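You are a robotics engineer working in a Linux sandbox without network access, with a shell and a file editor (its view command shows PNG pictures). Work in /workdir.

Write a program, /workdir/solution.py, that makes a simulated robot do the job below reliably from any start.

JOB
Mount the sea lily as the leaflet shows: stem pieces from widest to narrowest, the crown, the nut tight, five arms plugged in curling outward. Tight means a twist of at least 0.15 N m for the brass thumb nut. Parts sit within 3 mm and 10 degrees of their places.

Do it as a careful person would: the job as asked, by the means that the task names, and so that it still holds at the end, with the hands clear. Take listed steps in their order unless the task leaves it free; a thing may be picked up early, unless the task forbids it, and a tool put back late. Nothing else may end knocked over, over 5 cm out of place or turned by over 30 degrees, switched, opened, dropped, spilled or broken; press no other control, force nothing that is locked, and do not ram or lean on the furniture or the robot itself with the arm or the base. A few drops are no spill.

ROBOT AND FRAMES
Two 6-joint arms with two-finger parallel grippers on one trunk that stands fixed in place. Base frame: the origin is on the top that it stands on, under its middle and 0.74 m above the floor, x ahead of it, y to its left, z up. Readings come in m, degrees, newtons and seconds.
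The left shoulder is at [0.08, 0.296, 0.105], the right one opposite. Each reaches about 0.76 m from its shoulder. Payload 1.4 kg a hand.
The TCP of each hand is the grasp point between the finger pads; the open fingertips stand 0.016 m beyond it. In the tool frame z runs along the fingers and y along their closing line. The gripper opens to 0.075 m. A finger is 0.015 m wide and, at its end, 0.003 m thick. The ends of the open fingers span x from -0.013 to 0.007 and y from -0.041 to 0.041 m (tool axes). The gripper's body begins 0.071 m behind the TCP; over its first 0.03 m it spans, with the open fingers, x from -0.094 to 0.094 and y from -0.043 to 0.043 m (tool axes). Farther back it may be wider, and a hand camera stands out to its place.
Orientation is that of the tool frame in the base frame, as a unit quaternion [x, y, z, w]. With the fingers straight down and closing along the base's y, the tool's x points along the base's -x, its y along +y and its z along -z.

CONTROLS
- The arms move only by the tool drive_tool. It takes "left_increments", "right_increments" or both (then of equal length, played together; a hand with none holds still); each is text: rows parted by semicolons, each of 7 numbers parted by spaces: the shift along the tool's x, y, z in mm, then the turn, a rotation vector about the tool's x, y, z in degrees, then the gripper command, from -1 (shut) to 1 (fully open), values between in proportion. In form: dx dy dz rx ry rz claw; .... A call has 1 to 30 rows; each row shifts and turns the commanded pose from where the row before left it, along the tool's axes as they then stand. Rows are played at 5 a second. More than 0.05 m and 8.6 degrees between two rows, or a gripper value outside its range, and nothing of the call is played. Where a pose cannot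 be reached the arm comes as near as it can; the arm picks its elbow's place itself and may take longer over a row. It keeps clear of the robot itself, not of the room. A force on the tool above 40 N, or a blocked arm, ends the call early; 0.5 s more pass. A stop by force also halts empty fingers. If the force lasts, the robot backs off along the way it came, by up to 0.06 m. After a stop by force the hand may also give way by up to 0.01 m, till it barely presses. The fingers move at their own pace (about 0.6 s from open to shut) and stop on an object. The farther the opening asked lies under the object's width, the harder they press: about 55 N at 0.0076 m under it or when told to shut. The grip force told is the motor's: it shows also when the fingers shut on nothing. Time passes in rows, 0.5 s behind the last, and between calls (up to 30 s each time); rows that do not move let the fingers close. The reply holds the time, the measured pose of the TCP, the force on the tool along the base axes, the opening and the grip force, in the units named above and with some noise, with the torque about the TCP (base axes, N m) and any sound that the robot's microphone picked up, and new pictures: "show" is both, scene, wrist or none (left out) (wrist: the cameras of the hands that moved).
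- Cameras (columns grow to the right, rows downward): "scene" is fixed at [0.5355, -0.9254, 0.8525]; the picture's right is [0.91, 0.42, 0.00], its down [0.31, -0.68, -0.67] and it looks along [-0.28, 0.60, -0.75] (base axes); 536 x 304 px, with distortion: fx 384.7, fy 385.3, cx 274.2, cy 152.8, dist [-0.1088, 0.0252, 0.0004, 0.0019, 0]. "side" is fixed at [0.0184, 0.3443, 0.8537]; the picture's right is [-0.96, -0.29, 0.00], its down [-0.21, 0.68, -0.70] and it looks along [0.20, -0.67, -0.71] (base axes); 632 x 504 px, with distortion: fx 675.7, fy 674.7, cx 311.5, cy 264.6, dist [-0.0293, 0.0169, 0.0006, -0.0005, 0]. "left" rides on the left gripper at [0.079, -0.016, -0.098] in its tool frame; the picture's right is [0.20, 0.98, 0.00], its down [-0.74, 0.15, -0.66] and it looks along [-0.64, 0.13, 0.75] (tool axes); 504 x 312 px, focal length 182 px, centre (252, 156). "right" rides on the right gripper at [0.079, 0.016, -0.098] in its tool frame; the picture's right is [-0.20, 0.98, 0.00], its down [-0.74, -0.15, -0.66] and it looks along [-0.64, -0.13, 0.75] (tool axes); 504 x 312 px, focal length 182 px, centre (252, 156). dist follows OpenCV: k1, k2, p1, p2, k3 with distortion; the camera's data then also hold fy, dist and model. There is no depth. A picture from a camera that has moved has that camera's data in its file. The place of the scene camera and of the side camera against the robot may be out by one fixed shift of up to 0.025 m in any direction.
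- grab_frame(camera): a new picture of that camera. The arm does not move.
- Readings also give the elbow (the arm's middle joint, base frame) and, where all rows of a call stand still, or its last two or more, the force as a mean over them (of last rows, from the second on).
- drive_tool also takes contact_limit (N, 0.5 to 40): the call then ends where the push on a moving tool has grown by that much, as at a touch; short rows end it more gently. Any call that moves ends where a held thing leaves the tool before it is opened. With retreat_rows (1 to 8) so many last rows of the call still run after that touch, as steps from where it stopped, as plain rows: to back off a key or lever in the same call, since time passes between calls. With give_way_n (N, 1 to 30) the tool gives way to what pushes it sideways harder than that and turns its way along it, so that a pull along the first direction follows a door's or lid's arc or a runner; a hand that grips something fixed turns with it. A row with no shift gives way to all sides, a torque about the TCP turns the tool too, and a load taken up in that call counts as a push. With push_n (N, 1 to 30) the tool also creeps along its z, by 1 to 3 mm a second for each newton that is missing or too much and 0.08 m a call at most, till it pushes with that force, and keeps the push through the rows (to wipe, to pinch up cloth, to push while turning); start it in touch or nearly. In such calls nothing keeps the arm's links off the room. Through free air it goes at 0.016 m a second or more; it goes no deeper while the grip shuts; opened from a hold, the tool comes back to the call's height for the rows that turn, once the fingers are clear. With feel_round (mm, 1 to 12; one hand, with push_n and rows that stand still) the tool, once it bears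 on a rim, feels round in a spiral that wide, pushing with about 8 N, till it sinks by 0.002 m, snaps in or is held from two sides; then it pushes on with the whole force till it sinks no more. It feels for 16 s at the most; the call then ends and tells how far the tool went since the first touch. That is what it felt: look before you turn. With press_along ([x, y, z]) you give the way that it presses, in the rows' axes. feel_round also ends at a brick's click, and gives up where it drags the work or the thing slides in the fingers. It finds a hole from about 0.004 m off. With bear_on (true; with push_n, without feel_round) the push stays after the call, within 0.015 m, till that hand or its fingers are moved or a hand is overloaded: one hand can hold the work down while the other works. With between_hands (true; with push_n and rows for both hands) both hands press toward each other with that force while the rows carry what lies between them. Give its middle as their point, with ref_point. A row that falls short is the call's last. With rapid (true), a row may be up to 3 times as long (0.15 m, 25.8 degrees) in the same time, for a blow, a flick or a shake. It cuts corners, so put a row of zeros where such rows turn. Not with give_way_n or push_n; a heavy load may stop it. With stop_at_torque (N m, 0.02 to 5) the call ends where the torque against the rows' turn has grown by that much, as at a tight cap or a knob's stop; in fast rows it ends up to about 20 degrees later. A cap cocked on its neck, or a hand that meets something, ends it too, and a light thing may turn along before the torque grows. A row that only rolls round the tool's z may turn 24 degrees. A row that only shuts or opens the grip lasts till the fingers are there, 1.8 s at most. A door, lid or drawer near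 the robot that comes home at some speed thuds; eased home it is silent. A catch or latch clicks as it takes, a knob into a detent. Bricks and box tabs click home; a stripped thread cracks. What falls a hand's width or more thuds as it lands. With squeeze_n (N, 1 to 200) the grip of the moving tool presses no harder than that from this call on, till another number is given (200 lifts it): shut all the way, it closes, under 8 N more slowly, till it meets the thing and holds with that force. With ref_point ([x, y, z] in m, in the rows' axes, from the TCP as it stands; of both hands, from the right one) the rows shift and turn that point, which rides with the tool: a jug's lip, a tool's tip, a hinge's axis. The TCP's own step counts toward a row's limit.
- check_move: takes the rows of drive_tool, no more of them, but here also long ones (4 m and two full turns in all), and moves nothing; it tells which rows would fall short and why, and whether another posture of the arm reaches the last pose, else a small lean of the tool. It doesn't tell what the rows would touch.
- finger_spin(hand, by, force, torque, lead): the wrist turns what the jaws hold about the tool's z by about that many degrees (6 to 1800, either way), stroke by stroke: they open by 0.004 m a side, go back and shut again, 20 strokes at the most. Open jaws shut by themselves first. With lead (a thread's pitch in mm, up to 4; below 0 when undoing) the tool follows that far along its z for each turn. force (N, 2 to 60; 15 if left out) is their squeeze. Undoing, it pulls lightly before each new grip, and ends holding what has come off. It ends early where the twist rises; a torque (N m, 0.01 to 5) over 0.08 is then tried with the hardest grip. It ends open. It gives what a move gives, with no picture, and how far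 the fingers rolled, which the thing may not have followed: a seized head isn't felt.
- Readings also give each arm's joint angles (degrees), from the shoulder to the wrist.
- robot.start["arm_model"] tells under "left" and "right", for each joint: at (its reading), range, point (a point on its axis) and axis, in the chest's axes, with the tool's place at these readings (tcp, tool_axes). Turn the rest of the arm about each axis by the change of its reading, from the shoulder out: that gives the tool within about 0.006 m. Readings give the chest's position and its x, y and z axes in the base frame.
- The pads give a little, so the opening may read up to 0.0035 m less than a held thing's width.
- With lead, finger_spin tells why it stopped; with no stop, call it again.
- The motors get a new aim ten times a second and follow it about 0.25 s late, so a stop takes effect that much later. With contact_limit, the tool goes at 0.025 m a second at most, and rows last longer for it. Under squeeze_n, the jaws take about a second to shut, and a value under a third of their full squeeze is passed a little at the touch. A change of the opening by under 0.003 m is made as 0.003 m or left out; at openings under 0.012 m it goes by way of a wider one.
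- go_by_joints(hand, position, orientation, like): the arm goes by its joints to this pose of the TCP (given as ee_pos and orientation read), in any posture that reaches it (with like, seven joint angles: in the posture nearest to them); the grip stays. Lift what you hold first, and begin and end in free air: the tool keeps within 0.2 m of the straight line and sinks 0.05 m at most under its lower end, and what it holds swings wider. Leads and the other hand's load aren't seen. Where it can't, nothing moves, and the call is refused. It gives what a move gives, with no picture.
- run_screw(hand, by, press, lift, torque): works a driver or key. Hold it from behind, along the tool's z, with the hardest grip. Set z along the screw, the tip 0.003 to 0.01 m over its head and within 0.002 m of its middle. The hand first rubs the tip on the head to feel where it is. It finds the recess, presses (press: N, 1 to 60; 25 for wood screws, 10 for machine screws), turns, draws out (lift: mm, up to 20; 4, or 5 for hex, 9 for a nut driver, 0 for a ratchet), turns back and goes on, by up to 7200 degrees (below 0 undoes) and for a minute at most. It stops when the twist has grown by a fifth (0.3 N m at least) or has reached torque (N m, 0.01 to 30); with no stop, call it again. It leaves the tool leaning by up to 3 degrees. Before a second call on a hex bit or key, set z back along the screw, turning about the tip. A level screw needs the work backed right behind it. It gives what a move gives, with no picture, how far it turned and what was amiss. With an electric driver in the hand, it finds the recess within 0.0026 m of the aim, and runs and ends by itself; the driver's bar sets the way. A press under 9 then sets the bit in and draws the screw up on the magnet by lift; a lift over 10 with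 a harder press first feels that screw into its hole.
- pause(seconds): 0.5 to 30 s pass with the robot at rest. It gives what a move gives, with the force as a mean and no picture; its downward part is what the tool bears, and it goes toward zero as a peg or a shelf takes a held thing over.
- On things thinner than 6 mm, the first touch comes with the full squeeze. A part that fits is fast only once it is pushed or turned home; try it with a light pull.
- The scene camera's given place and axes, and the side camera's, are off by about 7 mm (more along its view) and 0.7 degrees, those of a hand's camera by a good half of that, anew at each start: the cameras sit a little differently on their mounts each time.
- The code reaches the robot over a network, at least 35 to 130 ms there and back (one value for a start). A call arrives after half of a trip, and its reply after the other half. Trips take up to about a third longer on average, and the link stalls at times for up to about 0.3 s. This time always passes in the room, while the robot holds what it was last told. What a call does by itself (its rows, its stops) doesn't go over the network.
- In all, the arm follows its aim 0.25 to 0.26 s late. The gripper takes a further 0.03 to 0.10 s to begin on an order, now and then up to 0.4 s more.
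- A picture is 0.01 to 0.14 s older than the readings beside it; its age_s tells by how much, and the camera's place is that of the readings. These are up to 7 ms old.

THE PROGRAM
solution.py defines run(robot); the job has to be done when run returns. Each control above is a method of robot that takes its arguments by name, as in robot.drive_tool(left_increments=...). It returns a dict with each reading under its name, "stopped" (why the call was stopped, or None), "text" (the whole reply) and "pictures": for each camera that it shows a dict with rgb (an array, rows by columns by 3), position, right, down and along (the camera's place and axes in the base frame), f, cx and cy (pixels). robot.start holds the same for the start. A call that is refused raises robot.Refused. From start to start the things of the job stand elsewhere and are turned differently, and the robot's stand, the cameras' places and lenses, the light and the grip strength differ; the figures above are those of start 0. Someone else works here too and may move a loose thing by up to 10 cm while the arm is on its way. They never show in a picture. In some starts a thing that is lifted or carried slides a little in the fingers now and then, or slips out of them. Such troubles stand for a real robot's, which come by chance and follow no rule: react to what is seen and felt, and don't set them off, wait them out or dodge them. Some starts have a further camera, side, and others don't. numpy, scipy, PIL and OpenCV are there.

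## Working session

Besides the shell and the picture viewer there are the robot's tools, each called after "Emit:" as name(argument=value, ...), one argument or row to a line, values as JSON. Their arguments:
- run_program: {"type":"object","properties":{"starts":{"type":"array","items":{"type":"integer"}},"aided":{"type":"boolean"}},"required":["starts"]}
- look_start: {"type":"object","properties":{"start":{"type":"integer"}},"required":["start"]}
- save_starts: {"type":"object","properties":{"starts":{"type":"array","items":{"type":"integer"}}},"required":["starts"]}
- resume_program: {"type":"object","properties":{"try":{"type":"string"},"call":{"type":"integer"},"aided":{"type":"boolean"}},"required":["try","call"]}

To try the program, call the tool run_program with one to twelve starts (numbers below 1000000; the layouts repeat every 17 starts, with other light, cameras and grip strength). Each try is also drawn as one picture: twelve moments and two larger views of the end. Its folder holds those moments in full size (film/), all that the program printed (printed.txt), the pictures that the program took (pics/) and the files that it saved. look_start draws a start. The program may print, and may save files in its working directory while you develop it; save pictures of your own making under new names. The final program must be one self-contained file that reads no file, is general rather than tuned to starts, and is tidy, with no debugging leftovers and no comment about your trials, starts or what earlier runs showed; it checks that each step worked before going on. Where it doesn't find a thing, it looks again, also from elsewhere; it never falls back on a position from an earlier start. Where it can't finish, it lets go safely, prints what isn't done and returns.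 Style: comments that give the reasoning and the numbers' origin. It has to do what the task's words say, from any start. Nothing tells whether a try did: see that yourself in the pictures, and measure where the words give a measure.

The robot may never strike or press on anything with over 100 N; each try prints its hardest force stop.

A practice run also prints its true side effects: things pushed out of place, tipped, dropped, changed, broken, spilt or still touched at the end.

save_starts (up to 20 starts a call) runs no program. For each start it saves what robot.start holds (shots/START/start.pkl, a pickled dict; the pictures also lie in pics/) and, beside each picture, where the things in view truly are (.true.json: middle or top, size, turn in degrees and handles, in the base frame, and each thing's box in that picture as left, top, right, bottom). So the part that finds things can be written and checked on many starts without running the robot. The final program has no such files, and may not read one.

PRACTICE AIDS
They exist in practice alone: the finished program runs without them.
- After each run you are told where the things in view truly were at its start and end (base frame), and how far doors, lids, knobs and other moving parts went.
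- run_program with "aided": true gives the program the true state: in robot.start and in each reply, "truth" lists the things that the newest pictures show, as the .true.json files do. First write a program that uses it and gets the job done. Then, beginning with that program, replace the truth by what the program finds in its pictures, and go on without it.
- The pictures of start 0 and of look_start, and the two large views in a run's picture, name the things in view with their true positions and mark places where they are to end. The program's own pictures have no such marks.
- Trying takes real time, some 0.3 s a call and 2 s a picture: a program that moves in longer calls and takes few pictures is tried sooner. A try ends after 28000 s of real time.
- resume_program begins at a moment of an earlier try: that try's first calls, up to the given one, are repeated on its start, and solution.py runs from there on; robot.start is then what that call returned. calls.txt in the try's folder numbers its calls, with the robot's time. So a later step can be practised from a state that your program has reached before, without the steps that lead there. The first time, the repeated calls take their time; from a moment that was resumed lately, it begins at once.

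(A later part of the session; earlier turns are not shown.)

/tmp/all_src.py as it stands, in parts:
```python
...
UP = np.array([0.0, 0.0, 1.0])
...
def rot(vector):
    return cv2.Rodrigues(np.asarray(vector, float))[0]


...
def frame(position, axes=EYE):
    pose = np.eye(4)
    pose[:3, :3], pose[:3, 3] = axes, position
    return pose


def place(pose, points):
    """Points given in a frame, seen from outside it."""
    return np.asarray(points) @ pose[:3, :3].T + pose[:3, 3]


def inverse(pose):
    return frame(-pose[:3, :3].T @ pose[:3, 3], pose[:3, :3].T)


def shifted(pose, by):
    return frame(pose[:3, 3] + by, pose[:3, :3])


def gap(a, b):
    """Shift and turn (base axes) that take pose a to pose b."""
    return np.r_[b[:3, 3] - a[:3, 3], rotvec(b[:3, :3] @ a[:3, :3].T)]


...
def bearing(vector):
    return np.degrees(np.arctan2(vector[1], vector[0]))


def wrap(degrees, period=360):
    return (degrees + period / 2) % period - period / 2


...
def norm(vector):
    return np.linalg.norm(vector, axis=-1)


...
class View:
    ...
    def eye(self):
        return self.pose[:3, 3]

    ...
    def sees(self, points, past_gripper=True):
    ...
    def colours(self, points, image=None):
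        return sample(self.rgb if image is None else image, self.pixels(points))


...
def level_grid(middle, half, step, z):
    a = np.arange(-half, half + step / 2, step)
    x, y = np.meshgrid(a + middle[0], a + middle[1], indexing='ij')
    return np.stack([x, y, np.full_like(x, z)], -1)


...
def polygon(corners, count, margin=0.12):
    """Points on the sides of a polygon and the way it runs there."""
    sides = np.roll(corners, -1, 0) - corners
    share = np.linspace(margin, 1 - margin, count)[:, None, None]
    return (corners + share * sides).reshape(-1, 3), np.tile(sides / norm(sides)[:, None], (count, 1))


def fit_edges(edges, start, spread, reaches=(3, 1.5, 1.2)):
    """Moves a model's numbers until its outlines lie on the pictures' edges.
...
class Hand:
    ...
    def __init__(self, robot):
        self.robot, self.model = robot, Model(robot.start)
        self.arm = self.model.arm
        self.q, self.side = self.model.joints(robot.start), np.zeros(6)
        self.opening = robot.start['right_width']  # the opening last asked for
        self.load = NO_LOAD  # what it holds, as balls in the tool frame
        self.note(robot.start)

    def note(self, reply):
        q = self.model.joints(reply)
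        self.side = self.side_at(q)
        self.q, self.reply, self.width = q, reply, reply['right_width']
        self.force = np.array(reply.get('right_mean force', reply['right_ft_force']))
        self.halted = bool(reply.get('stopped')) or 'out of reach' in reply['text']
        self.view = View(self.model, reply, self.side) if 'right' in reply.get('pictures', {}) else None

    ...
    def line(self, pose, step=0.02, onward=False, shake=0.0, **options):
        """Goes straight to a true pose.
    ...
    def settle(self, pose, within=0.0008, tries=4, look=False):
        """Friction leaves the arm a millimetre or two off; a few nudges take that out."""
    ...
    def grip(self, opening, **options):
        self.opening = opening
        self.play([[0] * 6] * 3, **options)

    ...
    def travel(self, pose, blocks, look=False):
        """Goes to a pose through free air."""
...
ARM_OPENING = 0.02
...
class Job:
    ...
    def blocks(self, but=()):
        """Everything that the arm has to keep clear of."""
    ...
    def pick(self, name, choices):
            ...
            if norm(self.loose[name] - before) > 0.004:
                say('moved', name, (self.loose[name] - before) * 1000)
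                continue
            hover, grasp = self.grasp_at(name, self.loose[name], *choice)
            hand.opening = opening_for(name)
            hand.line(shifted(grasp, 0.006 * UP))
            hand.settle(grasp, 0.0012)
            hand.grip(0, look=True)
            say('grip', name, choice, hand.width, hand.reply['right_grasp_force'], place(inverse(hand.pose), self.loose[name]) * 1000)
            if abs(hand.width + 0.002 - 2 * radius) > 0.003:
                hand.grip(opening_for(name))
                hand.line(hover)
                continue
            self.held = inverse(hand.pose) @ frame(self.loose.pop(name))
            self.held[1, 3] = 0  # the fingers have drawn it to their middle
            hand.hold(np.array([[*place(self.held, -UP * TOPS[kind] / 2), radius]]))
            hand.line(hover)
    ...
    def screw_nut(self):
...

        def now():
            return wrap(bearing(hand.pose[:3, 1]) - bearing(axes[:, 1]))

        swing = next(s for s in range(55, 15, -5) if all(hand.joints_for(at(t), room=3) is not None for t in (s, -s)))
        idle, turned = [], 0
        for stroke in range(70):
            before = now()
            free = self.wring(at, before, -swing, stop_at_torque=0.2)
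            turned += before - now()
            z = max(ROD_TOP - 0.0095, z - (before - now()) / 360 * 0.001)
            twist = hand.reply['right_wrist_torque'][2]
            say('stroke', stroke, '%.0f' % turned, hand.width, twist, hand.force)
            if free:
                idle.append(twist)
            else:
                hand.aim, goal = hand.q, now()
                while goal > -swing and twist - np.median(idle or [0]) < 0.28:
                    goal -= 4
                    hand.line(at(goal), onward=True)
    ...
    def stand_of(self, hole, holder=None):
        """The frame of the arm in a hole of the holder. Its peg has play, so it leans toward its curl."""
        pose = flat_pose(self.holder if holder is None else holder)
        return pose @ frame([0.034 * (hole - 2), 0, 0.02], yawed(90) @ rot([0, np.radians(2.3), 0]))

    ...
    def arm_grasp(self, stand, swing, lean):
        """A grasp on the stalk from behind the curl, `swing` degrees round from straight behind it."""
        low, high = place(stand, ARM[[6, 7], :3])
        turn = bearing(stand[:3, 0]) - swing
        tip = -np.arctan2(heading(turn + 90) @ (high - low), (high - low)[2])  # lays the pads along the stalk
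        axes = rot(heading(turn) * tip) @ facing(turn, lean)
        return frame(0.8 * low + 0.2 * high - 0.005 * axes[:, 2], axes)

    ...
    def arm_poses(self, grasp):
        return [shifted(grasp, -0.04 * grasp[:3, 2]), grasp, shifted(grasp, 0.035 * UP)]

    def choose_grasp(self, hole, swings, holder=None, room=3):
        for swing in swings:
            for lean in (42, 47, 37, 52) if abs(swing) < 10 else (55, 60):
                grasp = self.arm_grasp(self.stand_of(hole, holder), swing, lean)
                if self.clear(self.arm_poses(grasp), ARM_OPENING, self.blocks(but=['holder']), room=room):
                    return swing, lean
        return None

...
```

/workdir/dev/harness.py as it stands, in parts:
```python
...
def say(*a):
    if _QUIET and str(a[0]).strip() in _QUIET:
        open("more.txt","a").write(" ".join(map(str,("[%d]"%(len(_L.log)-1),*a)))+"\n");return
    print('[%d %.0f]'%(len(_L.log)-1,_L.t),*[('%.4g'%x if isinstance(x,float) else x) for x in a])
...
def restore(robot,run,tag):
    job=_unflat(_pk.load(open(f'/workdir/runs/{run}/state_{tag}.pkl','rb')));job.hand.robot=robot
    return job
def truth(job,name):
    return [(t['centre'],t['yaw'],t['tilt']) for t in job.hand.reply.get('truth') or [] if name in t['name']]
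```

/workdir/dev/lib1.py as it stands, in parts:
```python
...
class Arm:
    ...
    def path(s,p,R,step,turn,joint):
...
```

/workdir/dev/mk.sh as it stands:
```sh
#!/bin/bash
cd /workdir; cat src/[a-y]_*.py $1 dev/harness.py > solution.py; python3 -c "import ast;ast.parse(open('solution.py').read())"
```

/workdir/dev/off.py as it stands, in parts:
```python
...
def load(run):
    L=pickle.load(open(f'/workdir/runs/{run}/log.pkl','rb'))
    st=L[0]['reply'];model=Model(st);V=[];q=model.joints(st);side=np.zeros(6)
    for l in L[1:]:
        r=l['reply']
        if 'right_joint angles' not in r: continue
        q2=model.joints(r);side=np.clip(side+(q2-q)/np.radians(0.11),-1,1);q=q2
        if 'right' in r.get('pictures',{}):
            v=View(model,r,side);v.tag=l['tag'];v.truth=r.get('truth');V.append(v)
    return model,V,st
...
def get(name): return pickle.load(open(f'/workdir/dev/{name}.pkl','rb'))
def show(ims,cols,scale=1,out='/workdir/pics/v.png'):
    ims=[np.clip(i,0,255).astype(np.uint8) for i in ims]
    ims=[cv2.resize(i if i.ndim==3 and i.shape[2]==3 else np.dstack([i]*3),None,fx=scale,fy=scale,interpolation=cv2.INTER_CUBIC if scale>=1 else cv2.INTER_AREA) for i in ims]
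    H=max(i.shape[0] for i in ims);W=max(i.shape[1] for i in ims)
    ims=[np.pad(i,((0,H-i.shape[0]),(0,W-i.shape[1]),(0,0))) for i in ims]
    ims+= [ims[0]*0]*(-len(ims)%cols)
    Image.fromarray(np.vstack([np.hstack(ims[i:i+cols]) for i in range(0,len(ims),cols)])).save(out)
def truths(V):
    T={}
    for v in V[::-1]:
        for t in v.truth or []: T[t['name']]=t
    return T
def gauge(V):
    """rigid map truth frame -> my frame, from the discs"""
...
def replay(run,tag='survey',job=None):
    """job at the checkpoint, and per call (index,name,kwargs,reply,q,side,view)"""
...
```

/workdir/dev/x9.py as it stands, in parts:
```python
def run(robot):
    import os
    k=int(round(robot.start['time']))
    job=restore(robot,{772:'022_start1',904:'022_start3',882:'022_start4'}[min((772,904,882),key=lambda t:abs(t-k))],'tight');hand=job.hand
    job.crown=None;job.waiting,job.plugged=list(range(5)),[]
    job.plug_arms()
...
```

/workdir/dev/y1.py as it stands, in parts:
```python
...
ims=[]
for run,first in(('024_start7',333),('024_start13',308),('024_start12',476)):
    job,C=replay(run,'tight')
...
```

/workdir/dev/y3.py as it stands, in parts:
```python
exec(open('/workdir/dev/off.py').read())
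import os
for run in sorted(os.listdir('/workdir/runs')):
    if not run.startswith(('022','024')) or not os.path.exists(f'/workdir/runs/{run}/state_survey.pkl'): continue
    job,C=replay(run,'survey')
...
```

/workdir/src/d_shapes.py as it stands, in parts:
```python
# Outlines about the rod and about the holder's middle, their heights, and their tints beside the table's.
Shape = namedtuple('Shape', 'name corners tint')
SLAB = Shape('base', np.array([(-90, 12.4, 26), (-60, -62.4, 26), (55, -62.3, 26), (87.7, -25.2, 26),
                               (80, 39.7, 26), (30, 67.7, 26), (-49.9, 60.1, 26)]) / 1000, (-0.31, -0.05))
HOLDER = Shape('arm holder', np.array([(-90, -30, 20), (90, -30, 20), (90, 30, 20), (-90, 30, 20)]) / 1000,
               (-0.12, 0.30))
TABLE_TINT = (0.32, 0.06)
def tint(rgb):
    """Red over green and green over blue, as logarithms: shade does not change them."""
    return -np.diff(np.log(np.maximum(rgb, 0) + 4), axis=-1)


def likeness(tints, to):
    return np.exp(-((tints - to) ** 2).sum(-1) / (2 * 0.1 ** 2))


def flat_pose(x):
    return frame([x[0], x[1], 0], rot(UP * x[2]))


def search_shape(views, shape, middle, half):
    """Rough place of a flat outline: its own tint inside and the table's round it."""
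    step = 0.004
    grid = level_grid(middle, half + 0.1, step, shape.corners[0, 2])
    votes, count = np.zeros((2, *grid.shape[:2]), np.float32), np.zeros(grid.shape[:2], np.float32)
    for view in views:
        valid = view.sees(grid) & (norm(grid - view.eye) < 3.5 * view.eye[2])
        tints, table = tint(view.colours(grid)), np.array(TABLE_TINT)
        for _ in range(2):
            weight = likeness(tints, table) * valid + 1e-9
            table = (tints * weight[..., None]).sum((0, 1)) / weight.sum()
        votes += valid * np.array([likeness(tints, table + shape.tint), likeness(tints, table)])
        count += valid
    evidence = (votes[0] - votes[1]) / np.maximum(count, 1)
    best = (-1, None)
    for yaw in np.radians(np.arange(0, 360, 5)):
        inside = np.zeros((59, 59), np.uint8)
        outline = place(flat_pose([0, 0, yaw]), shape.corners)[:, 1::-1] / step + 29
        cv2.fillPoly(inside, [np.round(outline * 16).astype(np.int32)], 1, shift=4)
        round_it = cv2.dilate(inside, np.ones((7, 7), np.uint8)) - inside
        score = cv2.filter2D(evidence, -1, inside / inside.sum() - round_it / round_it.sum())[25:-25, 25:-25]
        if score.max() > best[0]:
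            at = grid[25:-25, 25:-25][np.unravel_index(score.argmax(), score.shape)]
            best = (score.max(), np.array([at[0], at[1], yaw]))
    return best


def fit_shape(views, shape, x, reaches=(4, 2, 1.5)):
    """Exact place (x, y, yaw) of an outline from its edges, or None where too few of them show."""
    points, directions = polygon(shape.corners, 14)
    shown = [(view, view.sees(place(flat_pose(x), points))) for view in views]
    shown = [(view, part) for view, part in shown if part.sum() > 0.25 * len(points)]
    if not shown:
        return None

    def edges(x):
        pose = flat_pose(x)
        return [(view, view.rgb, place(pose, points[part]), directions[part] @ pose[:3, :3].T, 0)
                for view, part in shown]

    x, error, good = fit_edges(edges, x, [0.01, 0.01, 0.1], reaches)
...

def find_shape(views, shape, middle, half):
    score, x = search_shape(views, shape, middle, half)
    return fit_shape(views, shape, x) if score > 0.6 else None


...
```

```bash
cd /workdir && cat > dev/y4.py <<'E'
exec(open('/workdir/dev/off.py').read())
job,C=replay('022_start1','survey')
ims=[]
for c in C[140:175]:
    if c is None: continue
    r=c['r']
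    t=[t for t in r.get('truth') or [] if 'crown' in t['name']]
    if c['v'] is not None:
        print(c['i'],c['pose'][:3,3]*1000,r['right_width'],t and (place(inverse(c['pose']),t[0]['centre'])*1000,(np.array(t[0]['centre'])-c['pose'][:3,3])*1000,t[0]['tilt'],t[0]['yaw']))
        ims.append(c['v'].rgb[:250,100:420])
show(ims[:3],3,1.5)
E
python3 dev/y4.py; grep -E "^\[1(4[3-9]|5[0-9])\]" runs/022_start1/more.txt | cut -c1-150 | head -20
```

```text
143 [ 337.61 -527.19   21.67] 0.0566 (array([-15.73,   9.33,  10.03]), array([19.39, -3.81, -6.67]), 0, -53.0)
145 [ 337.85 -305.27  209.08] 0.0566 (array([-17.35,  -3.18,  15.22]), array([ 20.15,  -3.73, -11.08]), 1, -13.0)
[143] grip crown (0, 12) 0.0566 59.9 [-1.8   0.26 -8.13]
[150]    tap 0 [0. 0.] aim -6.0 [-0.06  0.43  0.64] [-0.2 -0.1  6.6]
[153]    tap 1 [-0.52  0.47] aim -3.4 [0.35 0.4  0.62] [-1.4 -0.5  3. ]
[156]    tap 2 [ 0.09 -0.99] aim -3.4 [ 1.89 -1.53 -8.26] [-1.9  0.1 -1. ]
[157]    tap 0 [ 0.09 -0.99] aim -9.4 [  1.91  -0.94 -11.04] [-6.5  0.3 -1.8]
[158]    tap 0 [ 0.09 -0.99] aim -15.4 [  1.65  -0.49 -11.38] [-1.1 -0.2  5.8]
```

View /workdir/pics/v.png

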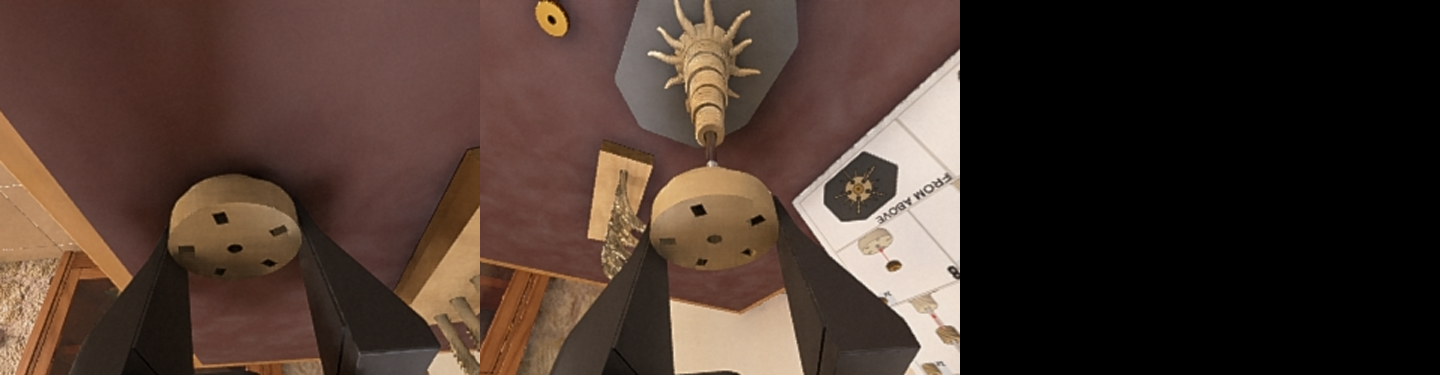

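```bash
cd /workdir && ls runs/024_start11 | head -30; for r in 022_start1 024_start11 024_start6 024_start9 024_start12; do echo == $r; grep -E "stroke|more" runs/$r/more.txt | tail -7 | cut -c1-120; done; grep -hE "turned|crown" runs/024_start11/more.txt runs/023_start1/printed.txt runs/023_start1/more.txt| cut -c1-260
```

```text
calls.txt
film
film.png
log.pkl
more.txt
pics
printed.txt
solution.py
state_arm1.pkl
state_arm2.pkl
state_nut.pkl
state_survey.pkl
state_tight.pkl
== 022_start1
[281] stroke 14 1585 0.0222 0.04 [-5.9 -1.8  0.3]
[287] stroke 15 1694 0.0224 0.07 [-1.1 -0.4  0.5]
[293] stroke 16 1803 0.0226 0.08 [-0.3 -0.8  0.5]
[299] stroke 17 1913 0.022 0.1 [ 1.   0.6 -0.6]
[305] stroke 18 2022 0.0226 0.01 [-2.8  0.5 -1.2]
[311] stroke 19 2132 0.0226 0.13 [-9.   0.8 -1.6]
[317] stroke 20 2172 0.022 -0.08 [-0.4  0.3  0.3]
== 024_start11
[262] stroke 15 1695 0.0224 0.04 [-0.5  0.1  1.2]
[268] stroke 16 1804 0.0227 0.14 [ 3.6 -0.6  3.1]
[274] stroke 17 1913 0.0223 0.1 [-6.7 -1.2  0. ]
[280] stroke 18 2022 0.0225 0.04 [-2.8  0.   0.6]
[286] stroke 19 2131 0.0225 0.06 [-1.9  0.6  1. ]
[292] stroke 20 2177 0.0223 -0.06 [ 0.9 -0.2 -0.3]
[293]   more 4.7 6.7 0.44
== 024_start6
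[300] stroke 19 2134 0.0226 0.11 [-2.9 -2.6 -0.3]
[306] stroke 20 2171 0.0227 -0.01 [-0.8 -0.3  0.1]
[307]   more 14.1 16.0 0.33
[308]   more 10.1 12.1 0.25
[309]   more 6.1 8.1 0.16
[310]   more 2.1 4.5 0.16
[311]   more -1.9 0.9 0.44
== 024_start9
[310] stroke 17 1742 0.0221 0.11 [-2.2 -0.5 -0.1]
[316] stroke 18 1842 0.0226 0.11 [-2.6 -0.2 -1.3]
[322] stroke 19 1942 0.0227 0.08 [-1.8  0.3  0.3]
[328] stroke 20 2041 0.0222 0.1 [-1.7 -0.9  0.2]
[332] stroke 21 2141 0.0224 0.06 [-3.8 -1.9  0.2]
[338] stroke 22 2182 0.0227 -0.09 [-1.2 -0.1  0.4]
[339]   more 4.2 6.3 0.4
== 024_start12
[457] stroke 18 2022 0.0226 0.12 [4.2 0.6 4.2]
[463] stroke 19 2131 0.0223 0.09 [-4.   1.1 -0.2]
[469] stroke 20 2174 0.0223 0.0 [ 0.5 -0.5  0.7]
[470]   more 8.4 10.2 0.23
[471]   more 4.4 6.8 0.31
[472]   more 0.4 3.0 0.35
[473]   more -3.6 -0.5 0.55
[117] grip crown (0, 16) 0.0566 54.1 [-2.82  0.23 -7.27]
[298] crown [ 0.17 -0.31] 35.6629930607293 0.875 [([0.373, -0.27, 0.151], -18.0, 0)]
[309] over crown 0.0057 30.04474096996853
[320] turned -66.04474096996853 [-2.78 -2.36 -3.28] [-0.06, -0.15, 0.77] [([0.372, -0.269, 0.151], -71.0, 0)] [([0.373, -0.269, 0.172], -174.0, 0)] [([0.376, -0.268, 0.088], -77.0, 0)]
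[323] crown [-1.02  0.69] -17.151818512489164 1.0 [([0.372, -0.269, 0.151], -71.0, 0)]
[335] over crown 0.0057 49.22992939675004
[348] turned -85.22992939675004 [-1.7  -1.31 -1.63] [0.01, -0.24, 0.62] [([0.371, -0.265, 0.151], -145.0, 0)] [([0.371, -0.266, 0.172], 113.0, 0)] [([0.373, -0.268, 0.088], -150.0, 0)]
[3 784] crown [0.62 0.32] 46.39 0.4875 [([0.357, -0.308, 0.151], -8.0, 0)]
[14 810] over crown 0.0055 None -24.85
[27 834] crown [ 0.3  -0.11] 45.35 0.25 [([0.357, -0.308, 0.151], -8.0, 0)]
[34 853] turned 0.0572 [-0.94 -3.21 -0.3 ] [0.04, -0.02, 0.09] [([0.356, -0.308, 0.151], -53.0, 0)] [([0.356, -0.308, 0.172], -100.0, 0)] [([0.358, -0.306, 0.088], -45.0, 0)]
[37 860] crown [0.11 0.12] 1.482 0.1719 [([0.356, -0.308, 0.151], -53.0, 0)]
[48 887] over crown 0.0055 None 2.25
[61 911] crown [0.12 0.64] 14.48 0 [([0.356, -0.308, 0.151], -53.0, 0)]
    self.turn_crown(min(80, min(twist % 360 for twist in twists.values())))
  File "solution.py", line 1355, in turn_crown
```

```bash
cd /workdir && cat > dev/y5.py <<'E'
exec(open('/workdir/dev/off.py').read())
for run in ['022_start1','022_start3','022_start4','024_start6','024_start7','024_start9','024_start10','024_start11','024_start12','024_start13']:
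    job,C=replay(run,'tight')
    C=[c for c in C if c]
    last=max(c['i'] for c in C if 'stop_at_torque' in c['k'])
    def T(c):
        return {t['name'].split()[-1]:(t['yaw'],t['centre'][2]) for t in c['r'].get('truth') or [] if t['name'].split()[-1] in('nut','base','crown')}
    first=min(c['i'] for c in C if 'stop_at_torque' in c['k'])
    pre=[c for c in C if c['i']<first and c['v'] is not None][-1]
    post=[T(c) for c in C if c['i']>last and c['v'] is not None and 'nut' in T(c)][:1]
    print(run,'pre',T(pre),'post',post)
    print('     ',[(round(bearing(c['pose'][:3,1]),1),c['r']['right_wrist_torque'][2],c['r']['right_width']) for c in C if last<=c['i']<last+7 and c['r']['right_grasp_force']>20])
E
python3 dev/y5.py; cat runs/024_start11/printed.txt | tail -5 | cut -c1-300
```

```text
022_start1 pre {'base': (-45.0, 0.088), 'crown': (-12.0, 0.151), 'nut': (-76.0, 0.193)} post [{'base': (-45.0, 0.088), 'crown': (-8.0, 0.151), 'nut': (-92.0, 0.172)}]
      [(np.float64(104.2), -0.08, 0.022), (np.float64(102.1), 0.19, 0.022), (np.float64(98.4), 0.31, 0.022), (np.float64(94.9), 0.37, 0.022)]
022_start3 pre {'base': (-60.0, 0.088), 'crown': (-12.0, 0.151), 'nut': (-132.0, 0.194)} post [{'base': (-60.0, 0.088), 'crown': (-17.0, 0.151), 'nut': (-145.0, 0.172)}]
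      [(np.float64(111.8), -0.02, 0.022), (np.float64(109.5), 0.3, 0.022), (np.float64(106.3), 0.31, 0.022), (np.float64(102.4), 0.29, 0.022), (np.float64(98.7), 0.32, 0.022), (np.float64(94.7), 0.38, 0.022)]
022_start4 pre {'base': (-32.0, 0.088), 'crown': (8.0, 0.151), 'nut': (-59.0, 0.192)} post [{'base': (-32.0, 0.088), 'crown': (7.0, 0.151), 'nut': (-75.0, 0.172)}]
      [(np.float64(120.2), -0.05, 0.0223), (np.float64(118.3), 0.2, 0.0223), (np.float64(114.5), 0.27, 0.0223), (np.float64(111.1), 0.36, 0.0223), (np.float64(107.2), 0.4, 0.0223)]
024_start6 pre {'base': (-44.0, 0.088), 'crown': (-4.0, 0.151), 'nut': (-77.0, 0.196)} post [{'base': (-44.0, 0.088), 'crown': (-5.0, 0.151), 'nut': (-95.0, 0.172)}]
      [(np.float64(117.2), -0.01, 0.0227), (np.float64(115.2), 0.33, 0.0227), (np.float64(111.3), 0.25, 0.0226), (np.float64(107.3), 0.16, 0.0223), (np.float64(103.7), 0.16, 0.0222), (np.float64(100.1), 0.44, 0.0221)]
024_start7 pre {'base': (-62.0, 0.088), 'crown': (9.0, 0.151), 'nut': (-126.0, 0.192)} post [{'base': (-62.0, 0.088), 'crown': (8.0, 0.151), 'nut': (-163.0, 0.172)}]
      [(np.float64(101.3), -0.05, 0.0222), (np.float64(99.4), 0.22, 0.0222), (np.float64(95.8), 0.3, 0.0222), (np.float64(92.1), 0.35, 0.0222), (np.float64(88.7), 0.39, 0.0222)]
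024_start9 pre {'base': (-8.0, 0.088), 'crown': (8.0, 0.151), 'nut': (-92.0, 0.194)} post [{'base': (-9.0, 0.088), 'crown': (6.0, 0.151), 'nut': (-107.0, 0.172)}]
      [(np.float64(100.8), -0.09, 0.0227), (np.float64(98.9), 0.4, 0.0227)]
024_start10 pre {'base': (-64.0, 0.088), 'crown': (-10.0, 0.151), 'nut': (-81.0, 0.194)} post [{'base': (-65.0, 0.088), 'crown': (-10.0, 0.151), 'nut': (-105.0, 0.172)}]
      [(np.float64(114.8), -0.05, 0.0227), (np.float64(113.0), 0.31, 0.0227), (np.float64(109.7), 0.31, 0.0227), (np.float64(106.0), 0.54, 0.0227)]
024_start11 pre {'base': (-25.0, 0.088), 'crown': (-19.0, 0.151), 'nut': (-107.0, 0.193)} post [{'base': (-25.0, 0.088), 'crown': (-18.0, 0.151), 'nut': (-122.0, 0.172)}]
      [(np.float64(104.0), -0.06, 0.0223), (np.float64(101.9), 0.44, 0.0223)]
024_start12 pre {'base': (-78.0, 0.088), 'crown': (-22.0, 0.151), 'nut': (-77.0, 0.195)} post [{'base': (-78.0, 0.088), 'crown': (-22.0, 0.151), 'nut': (-99.0, 0.172)}]
      [(np.float64(102.8), 0.0, 0.0223), (np.float64(100.6), 0.23, 0.0223), (np.float64(97.2), 0.31, 0.0223), (np.float64(93.4), 0.35, 0.0223), (np.float64(89.9), 0.55, 0.0223)]
024_start13 pre {'base': (-42.0, 0.088), 'crown': (20.0, 0.151), 'nut': (-69.0, 0.193)} post [{'base': (-42.0, 0.088), 'crown': (19.0, 0.151), 'nut': (-92.0, 0.172)}]
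      [(np.float64(115.7), -0.08, 0.0222), (np.float64(113.7), 0.35, 0.0222), (np.float64(110.0), 0.14, 0.0222), (np.float64(106.2), 0.35, 0.0222), (np.float64(102.4), 0.44, 0.0222)]
[15 42] base [ 0.36 -0.27  5.85] holder [ 0.48 -0.46  5.11] 7 12
[292 724]    >> drive_tool {'stop_at_torque': 0.2} stopped in row 11 (right hand): the torque grew by the amount asked
[297 735] holder [-6.84 -3.23  2.14]
Traceback (most recent call last): | File "solution.py", line 1484, in run | File "solution.py", line 1458, in run | File "solution.py", line 1439, in plug_arms | File "solution.py", line 1379, in ready_socket | File "solution.py", line 1358, in look_at_crown | File "solution.py", line 1041, in look
```

```bash
cd /workdir && python3 - <<'E'
import json,glob
for f in glob.glob('shots/0/pics/*side.true.json'):
    for t in json.load(open(f))['things']:
        if t['name'] in('arm holder','feathery arm','sea lily base'): print({k:v for k,v in t.items() if k!='box'})
E
cat > dev/y6.py <<'E'
exec(open('/workdir/dev/off.py').read())
ims=[]
for run in('024_start6','024_start9','024_start10'):
    job,C=replay(run,'tight')
    C=[c for c in C if c]
    g=[c for c in C if c['i']>300 and c['v'] is not None and 0.004<c['r']['right_width']<0.008][0]
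    vs=[c for c in C if c['v'] is not None and c['i']>=g['i']-1][:3]
    for c in vs:
        ims.append(c['v'].rgb[:200,90:370])
        tr=c['r']['truth'];a=min([t for t in tr if 'feath' in t['name']],key=lambda t:norm(t['centre']-c['pose'][:3,3]))
        print(run,c['i'],'hand yaw %.1f'%(bearing(c['pose'][:3,1])-90),'ytilt %.1f'%np.degrees(c['pose'][2,1]),c['r']['right_ft_force'],a['centre'],a['yaw'],a['tilt'],[(t['centre'],t['yaw'],t['tilt']) for t in tr if 'holder' in t['name']])
show(ims,3,1.8)
E
python3 dev/y6.py; grep -hE "grip arm|near holder" runs/024_start{6,9,10}/more.txt | cut -c1-120; grep -h holder runs/024_start{6,9,10}/printed.txt | cut -c1-100
```

```text
{'name': 'sea lily base', 'centre': [0.33, -0.26, 0.088], 'size': [0.176, 0.13, 0.176], 'yaw': -54.0, 'tilt': 0, 'foot_top_z': [0.0, 0.176]}
{'name': 'feathery arm', 'centre': [0.468, -0.415, 0.056], 'size': [0.044, 0.009, 0.096], 'yaw': 67.0, 'tilt': 2, 'foot_top_z': [0.008, 0.105]}
{'name': 'feathery arm', 'centre': [0.5, -0.428, 0.056], 'size': [0.044, 0.009, 0.096], 'yaw': 67.0, 'tilt': 2, 'foot_top_z': [0.008, 0.105]}
{'name': 'feathery arm', 'centre': [0.531, -0.442, 0.056], 'size': [0.044, 0.009, 0.096], 'yaw': 67.0, 'tilt': 2, 'foot_top_z': [0.008, 0.105]}
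{'name': 'feathery arm', 'centre': [0.562, -0.455, 0.056], 'size': [0.044, 0.009, 0.096], 'yaw': 67.0, 'tilt': 2, 'foot_top_z': [0.008, 0.105]}
{'name': 'feathery arm', 'centre': [0.594, -0.468, 0.056], 'size': [0.044, 0.009, 0.096], 'yaw': 67.0, 'tilt': 2, 'foot_top_z': [0.008, 0.105]}
{'name': 'arm holder', 'centre': [0.524, -0.459, 0.011], 'size': [0.18, 0.06, 0.021], 'yaw': -23.0, 'tilt': 0, 'foot_top_z': [0.0, 0.021]}
024_start6 323 hand yaw 21.0 ytilt 0.0 [-1.6, 0.9, -0.1] [0.486, -0.403, 0.056] 22.0 2 [([0.494, -0.473, 0.011], -68.0, 0)]
024_start6 324 hand yaw 21.0 ytilt 0.1 [-0.5, 0.6, -0.3] [0.486, -0.403, 0.056] 21.0 2 [([0.494, -0.473, 0.011], -68.0, 0)]
024_start6 326 hand yaw 20.9 ytilt 1.5 [3.1, -2.0, -1.1] [0.482, -0.4, 0.084] 21.0 4 [([0.488, -0.469, 0.034], -69.0, 4)]
024_start9 351 hand yaw 54.2 ytilt -0.2 [1.3, -0.7, 0.2] [0.508, -0.415, 0.056] 55.0 2 [([0.552, -0.469, 0.011], -35.0, 0)]
024_start9 352 hand yaw 54.2 ytilt -0.2 [-0.6, 0.8, 0.0] [0.507, -0.414, 0.056] 54.0 2 [([0.552, -0.469, 0.011], -35.0, 0)]
024_start9 354 hand yaw 53.7 ytilt 1.2 [-0.2, 0.4, -2.4] [0.504, -0.413, 0.088] 54.0 3 [([0.546, -0.468, 0.039], -36.0, 3)]
024_start10 311 hand yaw 17.2 ytilt 0.1 [-0.2, 0.6, 0.5] [0.567, -0.356, 0.056] 17.0 2 [([0.569, -0.427, 0.011], -73.0, 0)]
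024_start10 312 hand yaw 17.3 ytilt 0.0 [-0.9, -0.4, 1.0] [0.567, -0.356, 0.056] 17.0 2 [([0.569, -0.427, 0.011], -73.0, 0)]
024_start10 314 hand yaw 16.9 ytilt 1.2 [-0.2, 0.0, -3.1] [0.559, -0.354, 0.08] 17.0 4 [([0.559, -0.424, 0.03], -74.0, 4)]
[317] near holder [ 0.42  0.18 -7.95]
[324] grip arm 0 0 42 0.0056 [32.21 -0.67 32.65] [32.12 -0.39 32.73]
[530] near holder None
[537] grip arm 1 0 42 0.0 [32.27 -0.14 31.74] None
[345] near holder [-1.42 -1.23 -8.26]
[352] grip arm 0 0 42 0.0056 [32.72 -0.   30.72] [32.68  0.2  30.76]
[307] near holder [-2.74 -0.05  2.57]
[312] grip arm 0 0 42 0.0056 [32.97 -0.03 31.37] [33.63 -0.14 30.77]
[15 42] base [ 0.32 -0.26  5.51] holder [ 0.47 -0.48  5.08] 7 12
[315 705] holder [0.58 0.27 3.4 ]
[15 41] base [ 0.32 -0.29  6.13] holder [ 0.55 -0.48  5.66] 7 12
[343 657] holder [1.27 0.17 1.21]
[15 41] base [ 0.31 -0.25  5.16] holder [ 0.55 -0.42  5.01] 7 12
[305 667] holder [ 2.66  0.09 -0.9 ]
```

View /workdir/pics/v.png

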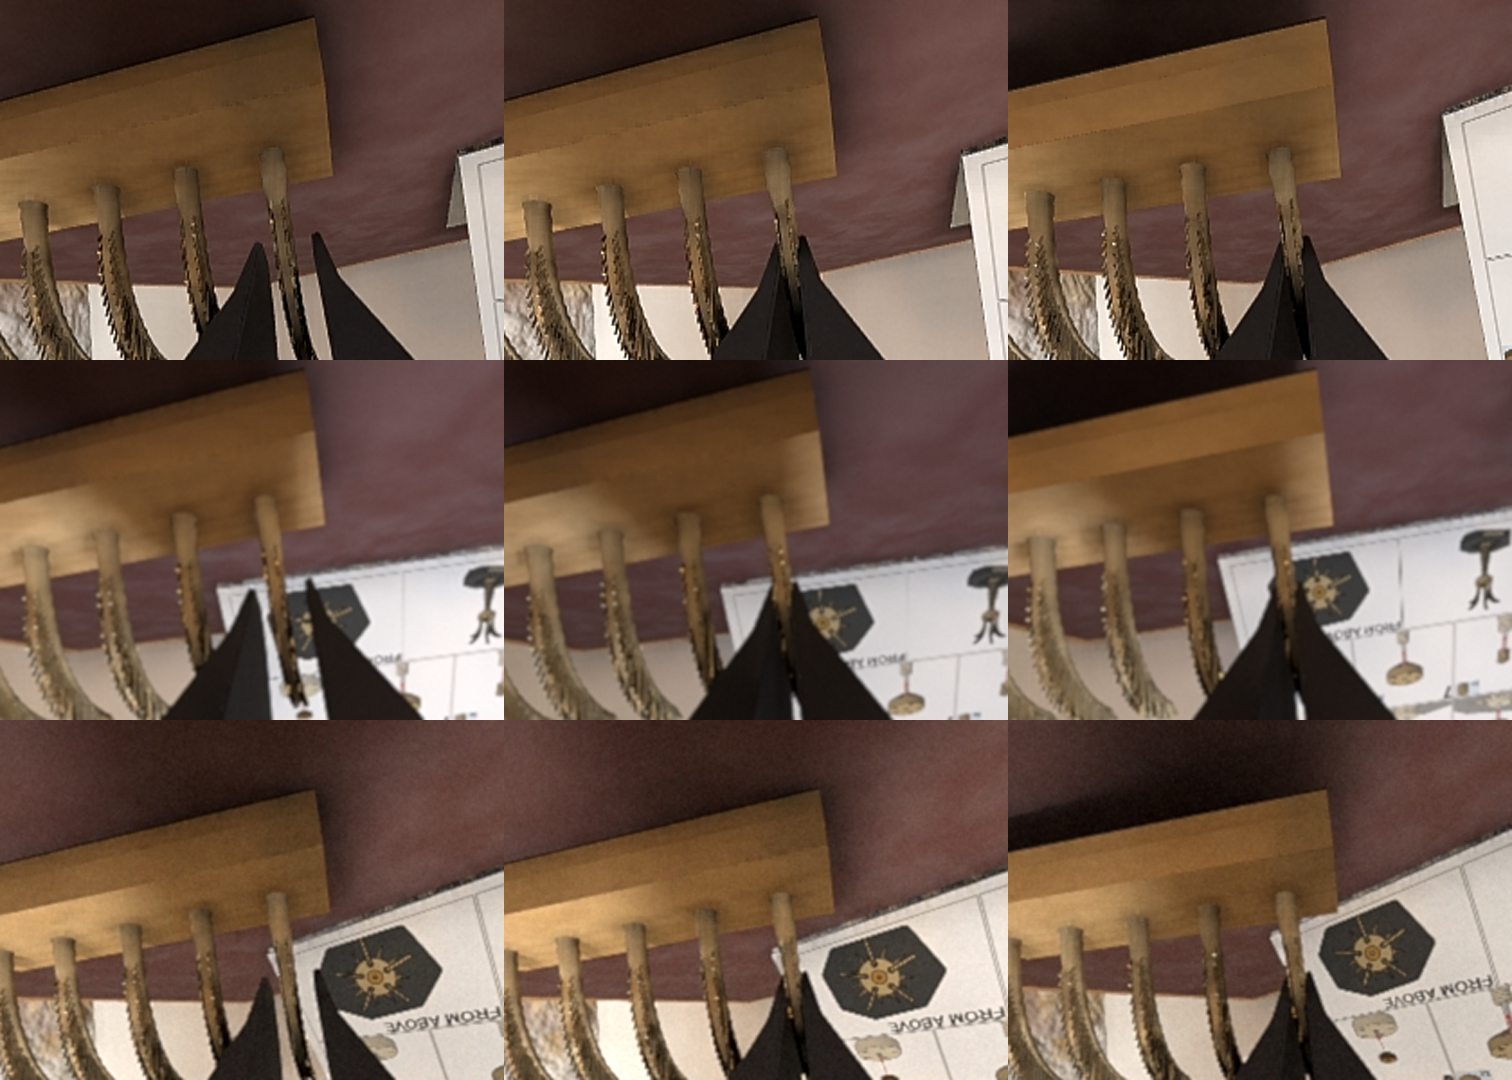

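```bash
cd /workdir && python3 - <<'E'
s=open('src/d_shapes.py').read()
a=s.index('def search_shape');b=s.index('def find_shape')
new='''def search_shape(views, shape, middle, half):
    """Rough place of a flat block: its own tint inside its footprint and the table's round it."""
    step = 0.004
    grid = level_grid(middle, half + 0.1, step, shape.corners[0, 2])
    votes, count = np.zeros(grid.shape[:2], np.float32), np.zeros(grid.shape[:2], np.float32)
    for view in views:
        valid = view.sees(grid) & view.sees(grid * [1, 1, 0]) & (norm(grid - view.eye) < 3.5 * view.eye[2])
        tints, table = tint(view.colours(np.array([grid, grid * [1, 1, 0]]))), np.array(TABLE_TINT)
        for _ in range(2):
            weight = likeness(tints[1], table) * valid + 1e-9
            table = (tints[1] * weight[..., None]).sum((0, 1)) / weight.sum()
        # A place is in the footprint only if the block shows both at its top's height and at the table's.
        toward = (tints - table) @ shape.tint / norm(shape.tint)
        strong = np.clip(toward - norm(shape.tint), 0, 0.5)[..., None] * shape.tint / norm(shape.tint)
        votes += valid * (likeness(tints - strong, table + shape.tint).min(0) - likeness(tints, table).max(0))
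        count += valid
    evidence = votes / np.maximum(count, 1)
    best = (-1, None)
    for yaw in np.radians(np.arange(0, 360, 4)):
        inside = np.zeros((59, 59), np.uint8)
        outline = place(flat_pose([0, 0, yaw]), shape.corners)[:, 1::-1] / step + 29
        cv2.fillPoly(inside, [np.round(outline * 16).astype(np.int32)], 1, shift=4)
        round_it = cv2.dilate(inside, np.ones((7, 7), np.uint8)) - inside
        score = cv2.filter2D(evidence, -1, inside / inside.sum() - round_it / round_it.sum())[25:-25, 25:-25]
        if score.max() > best[0]:
            at = grid[25:-25, 25:-25][np.unravel_index(score.argmax(), score.shape)]
            best = (score.max(), np.array([at[0], at[1], yaw]))
    return best


def fit_shape(views, shape, x, reaches=(4, 2, 1.5)):
    """Exact place (x, y, yaw) of a block from its outline, or None where too little of that shows."""
    top, directions = polygon(shape.corners, 14)
    shown = []
    for view in views:
        inward = ((place(inverse(flat_pose(x)), view.eye) - top) * np.cross(UP, directions)).sum(1)
        points = np.where((inward < 0)[:, None] & shape.plain, top * [1, 1, 0], top)
        part = view.sees(place(flat_pose(x), points))
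        if part.mean() > 0.25:
            shown.append((view, points[part], directions[part]))
    if not shown:
        return None

    def edges(x):
        pose = flat_pose(x)
        return [(view, view.rgb, place(pose, points), ways @ pose[:3, :3].T, 0) for view, points, ways in shown]

    x, error, good = fit_edges(edges, x, [0.01, 0.01, 0.1], reaches)
    return x if good.mean() > 0.45 and error[:2].max() < 0.0005 else None


'''
s=s[:a]+new+s[b:]
s=s.replace("""Shape = namedtuple('Shape', 'name corners tint')""","""# The holder is plain: its sides look like its top, so on the near side its foot makes the outline.
Shape = namedtuple('Shape', 'name corners tint plain')""")
s=s.replace("(-49.9, 60.1, 26)]) / 1000, (-0.31, -0.05))","(-49.9, 60.1, 26)]) / 1000, np.array([-0.31, -0.05]), False)")
s=s.replace("               (-0.12, 0.30))","               np.array([-0.12, 0.30]), True)")
open('src/d_shapes.py','w').write(s)
E
cat > dev/y7.py <<'E'
exec(open('/workdir/dev/off.py').read())
import os
for run in sorted(os.listdir('/workdir/runs')):
    if not run.startswith(('022','024')) or not os.path.exists(f'/workdir/runs/{run}/state_survey.pkl'): continue
    job,C=replay(run,'survey');C=[c for c in C if c]
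    V=job.views
    for v,c in zip(V,[c for c in C[1:] if c['v'] is not None]): v.truth=c['r']['truth']
    G,ang=gauge(V);T=truths(V)
    s=run[4:]
    for shape,name,mid,half,per in((HOLDER,'arm holder',[0.52,-0.45],.24,np.pi),(SLAB,'sea lily base',[.38,-.3],.2,2*np.pi)):
        t=T[name];tc=place(G,t['centre']);ty=np.radians(t['yaw']+ang)
        sc,x0=search_shape(V,shape,mid,half);x=fit_shape(V,shape,x0)
        def e(x):
            if x is None: return 'None'
            d=rot(-UP*ty)@np.r_[x[:2]-tc[:2],0]*1000
            return '(%5.1f %5.1f %4.1f)'%(d[0],d[1],np.degrees(wrap(x[2]-ty,per)))
        s+=' | %.2f %s %s'%(sc,e(x0),e(x))
        if shape is HOLDER:
            near=[c for c in C if c['i']>290 and c['v'] is not None and c['v'].sees(tc) and norm(c['v'].eye-tc)<0.3][:5]
            extra=''
            if near:
                sc,x0=search_shape([c['v'] for c in near[:2]],shape,tc,.13);extra+='\n        look %.2f %s %s near '%(sc,e(x0),e(fit_shape([c['v'] for c in near[:2]],shape,x0)))
                extra+=' '.join(e(fit_shape([c['v']],shape,x)) for c in near)
    print(s+extra)
E
python3 dev/y7.py
```

```text
start0 | 1.19 (  0.5   0.7 -1.4) ( -1.5  -0.1  0.0) | 1.28 (  2.6  -1.9  1.6) (  1.2  -2.2 -0.2)
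start1 | 1.13 (  2.6   1.6  0.6) (  0.4   0.2  0.1) | 1.24 (  1.0  -2.0  0.6) (  0.1  -2.7  0.7)
start2 | 1.21 (  1.5  -1.2 -1.9) ( -0.6  -0.7 -0.9) | 1.37 ( -0.9  -3.0  0.1) (  1.0  -3.3 -0.3)
start3 | 1.24 ( -0.2  -0.6  0.3) (  1.0  -0.2 -0.5) | 1.37 (  0.4  -1.8  0.3) (  1.2  -2.6 -0.1)
start4 | 1.19 (  3.3   1.9 -1.2) (  1.1   1.4 -0.3) | 1.27 (  0.6  -2.3 -0.2) (  0.9  -2.7  0.4)
start5 | 1.22 ( -0.6  -0.1 -0.8) (  1.8  -0.8  0.1) | 1.35 (  0.9  -3.5  0.2) (  1.0  -2.6  0.1)
start10 | 1.15 (  0.8   1.1  0.9) ( -1.1   0.4  0.5) | 1.30 (  1.3  -2.4 -0.1) (  0.0  -3.0 -0.3)
        look 0.95 ( -1.3   2.5  0.9) ( -0.5   2.0  0.0) near ( -0.5   2.2 -0.1) ( -0.5   1.3  0.0) ( -1.3  -0.5  0.4) ( -1.0  -1.3  0.2) ( -1.1  -1.3  0.2)
start11 | 1.07 (  0.3  -0.0 -0.8) ( -1.1   0.5  0.3) | 1.22 ( -1.9  -1.7  1.2) ( -0.0  -3.3  0.6)
        look 0.89 ( -2.6  -1.1 -0.8) ( -0.6   0.7  0.2) near ( -0.6   0.6  0.1) ( -0.6   0.9  0.3) ( -1.1  -0.8  0.1) ( -1.5  -0.2  0.1) ( -1.3  -0.3  0.1)
start12 | 1.09 (  5.2   3.8  1.2) (  0.8   1.1 -0.1) | 1.28 (  1.2  -0.7  3.2) (  0.8  -2.0  0.2)
        look 1.21 (  2.8   0.6  1.2) (  0.0   0.0  0.0) near (  0.1   2.0  0.5) (  0.0  -0.0 -0.1) (  2.1   0.6  0.1) ( -0.1   0.4  0.2) ( -0.2   0.8  0.2)
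start13 | 1.05 (  3.9   0.6  0.3) (  0.3  -0.2 -0.7) | 1.23 ( -2.4  -5.0  1.3) (  0.1  -2.9  0.6)
        look 0.99 (  6.3  -0.2  0.3) (  7.6  -0.3 -0.4) near (  7.6  -1.7 -0.8) (  1.4   0.0 -0.4)
start6 | 1.15 (  2.9   0.8  0.3) ( -0.6   0.7 -0.3) | 1.28 (  2.7  -1.6  0.3) (  0.7  -2.1  0.1)
        look 1.00 (  2.6   1.1  0.3) ( -0.3   0.6 -0.7) near ( -0.6   0.5 -0.8) ( -0.2   0.7 -0.5) ( -0.3   0.8 -0.3) ( -0.6   1.0 -0.4) ( -0.6   1.1 -0.4)
start7 | 1.13 (  4.3  -0.7  0.2) ( -1.3  -0.1  0.3) | 1.27 (  0.2  -3.3  2.2) (  0.1  -3.3  0.4)
        look 0.53 (  8.7   5.3  4.2) None near ( -0.2   2.5  2.3) (  0.9   0.4  0.2)
start8 | 1.14 (  2.8  -1.1 -3.9) ( -1.4   0.1 -0.7) | 1.31 (  1.9  -3.4  1.1) (  0.7  -2.4 -0.5)
start9 | 1.24 (  3.6   0.6 -0.8) (  0.4  -0.2 -0.8) | 1.25 (  0.3  -3.2  0.2) ( -0.2  -2.7 -0.4)
        look 0.68 (  2.8  -0.5 -0.8) (  3.5  -0.2 -0.6) near (  3.4   0.0 -0.7) ( -0.0  -0.9 -0.7) ( -0.4  -2.1 -1.1) ( -0.4  -1.2 -0.6) ( -0.6  -1.2 -0.6)
```

```bash
cd /workdir && cat > dev/x10.py <<'E'

def run(robot):
    k=int(round(robot.start['time']))
    name={695:'024_start6',647:'024_start9',657:'024_start10'}
    name=name[min(name,key=lambda t:abs(t-k))];say(k,name)
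    job=restore(robot,name,'tight');hand=job.hand
    hand.opening=ARM_OPENING
    for hole in (0,2):
      swing,lean=job.choose_grasp(hole,(0,5,10,15,20))
      for a,b,shake,step in [(0,0,0,.003),(-2.3,0,0,.003),(-2.3,0,.5,.003),(-2.3,0,0,.001),(-2.3,1.5,0,.003),(-2.3,-1.5,0,.003),(-4,0,0,.003),(-1,0,0,.003)][:8 if hole==0 else 3]:
        view=hand.travel(job.arm_poses(job.arm_grasp(job.stand_of(hole),swing,lean))[0],job.blocks(),look=True)
        h=fit_shape([view],HOLDER,job.holder);job.holder=job.holder if h is None else h
        stand=job.stand_of(hole);pre,grasp,_=job.arm_poses(job.arm_grasp(stand,swing,lean))
        hand.line(grasp,0.008);hand.settle(grasp,0.0006);hand.grip(0)
        p0=hand.pose;piv=stand@frame([0,0,-0.006])
        p1=piv@frame([0,0,0],rot(np.radians([b,a,0])))@inverse(piv)@p0
        hand.line(p1);e1=gap(p1,hand.pose)
        hand.line(shifted(p1,0.008*UP),step,onward=True,shake=shake,look=True);e2=gap(shifted(p1,0.008*UP),hand.pose)
        say(hole,a,b,shake,step,'err',e1[:3]@stand[:3,:3]*1000,np.degrees(e1[3:])@stand[:3,:3],e2[:3]@stand[:3,:3]*1000,np.degrees(e2[3:])@stand[:3,:3],truth(job,'holder'))
        hand.line(shifted(p1,-0.001*UP),0.003,onward=True)
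        hand.grip(ARM_OPENING);hand.line(pre,0.01)
E
grep -h "saved tight" runs/024_start{6,9,10}/more.txt; for s in 6 9 10; do sed -n '/^ *3[0-4][0-9]/p' runs/024_start$s/calls.txt | awk '$1==313||$1==341||$1==303||$1=="313:"||$1=="341:"||$1=="303:"' | cut -c1-80; done; head -3 runs/024_start6/calls.txt | cut -c1-150; dev/mk.sh dev/x10.py
```

```text
[313] saved tight
[341] saved tight
[303] saved tight
303 681.5 s drive_tool
313 696.4 s drive_tool
341 763.5 s drive_tool
303 552.5 s drive_tool
313 579.6 s drive_tool
341 649.8 s drive_tool
303 659.2 s drive_tool
313 685.3 s drive_tool
341 739.7 s drive_tool
1 2.2 s drive_tool
2 5.5 s drive_tool
3 8.8 s drive_tool
```

```bash
cd /workdir && sed -i 's/{695:/{696:/; s/647:/650:/; s/657:/659:/' dev/x10.py && dev/mk.sh dev/x10.py
```

```text
(no output)
```

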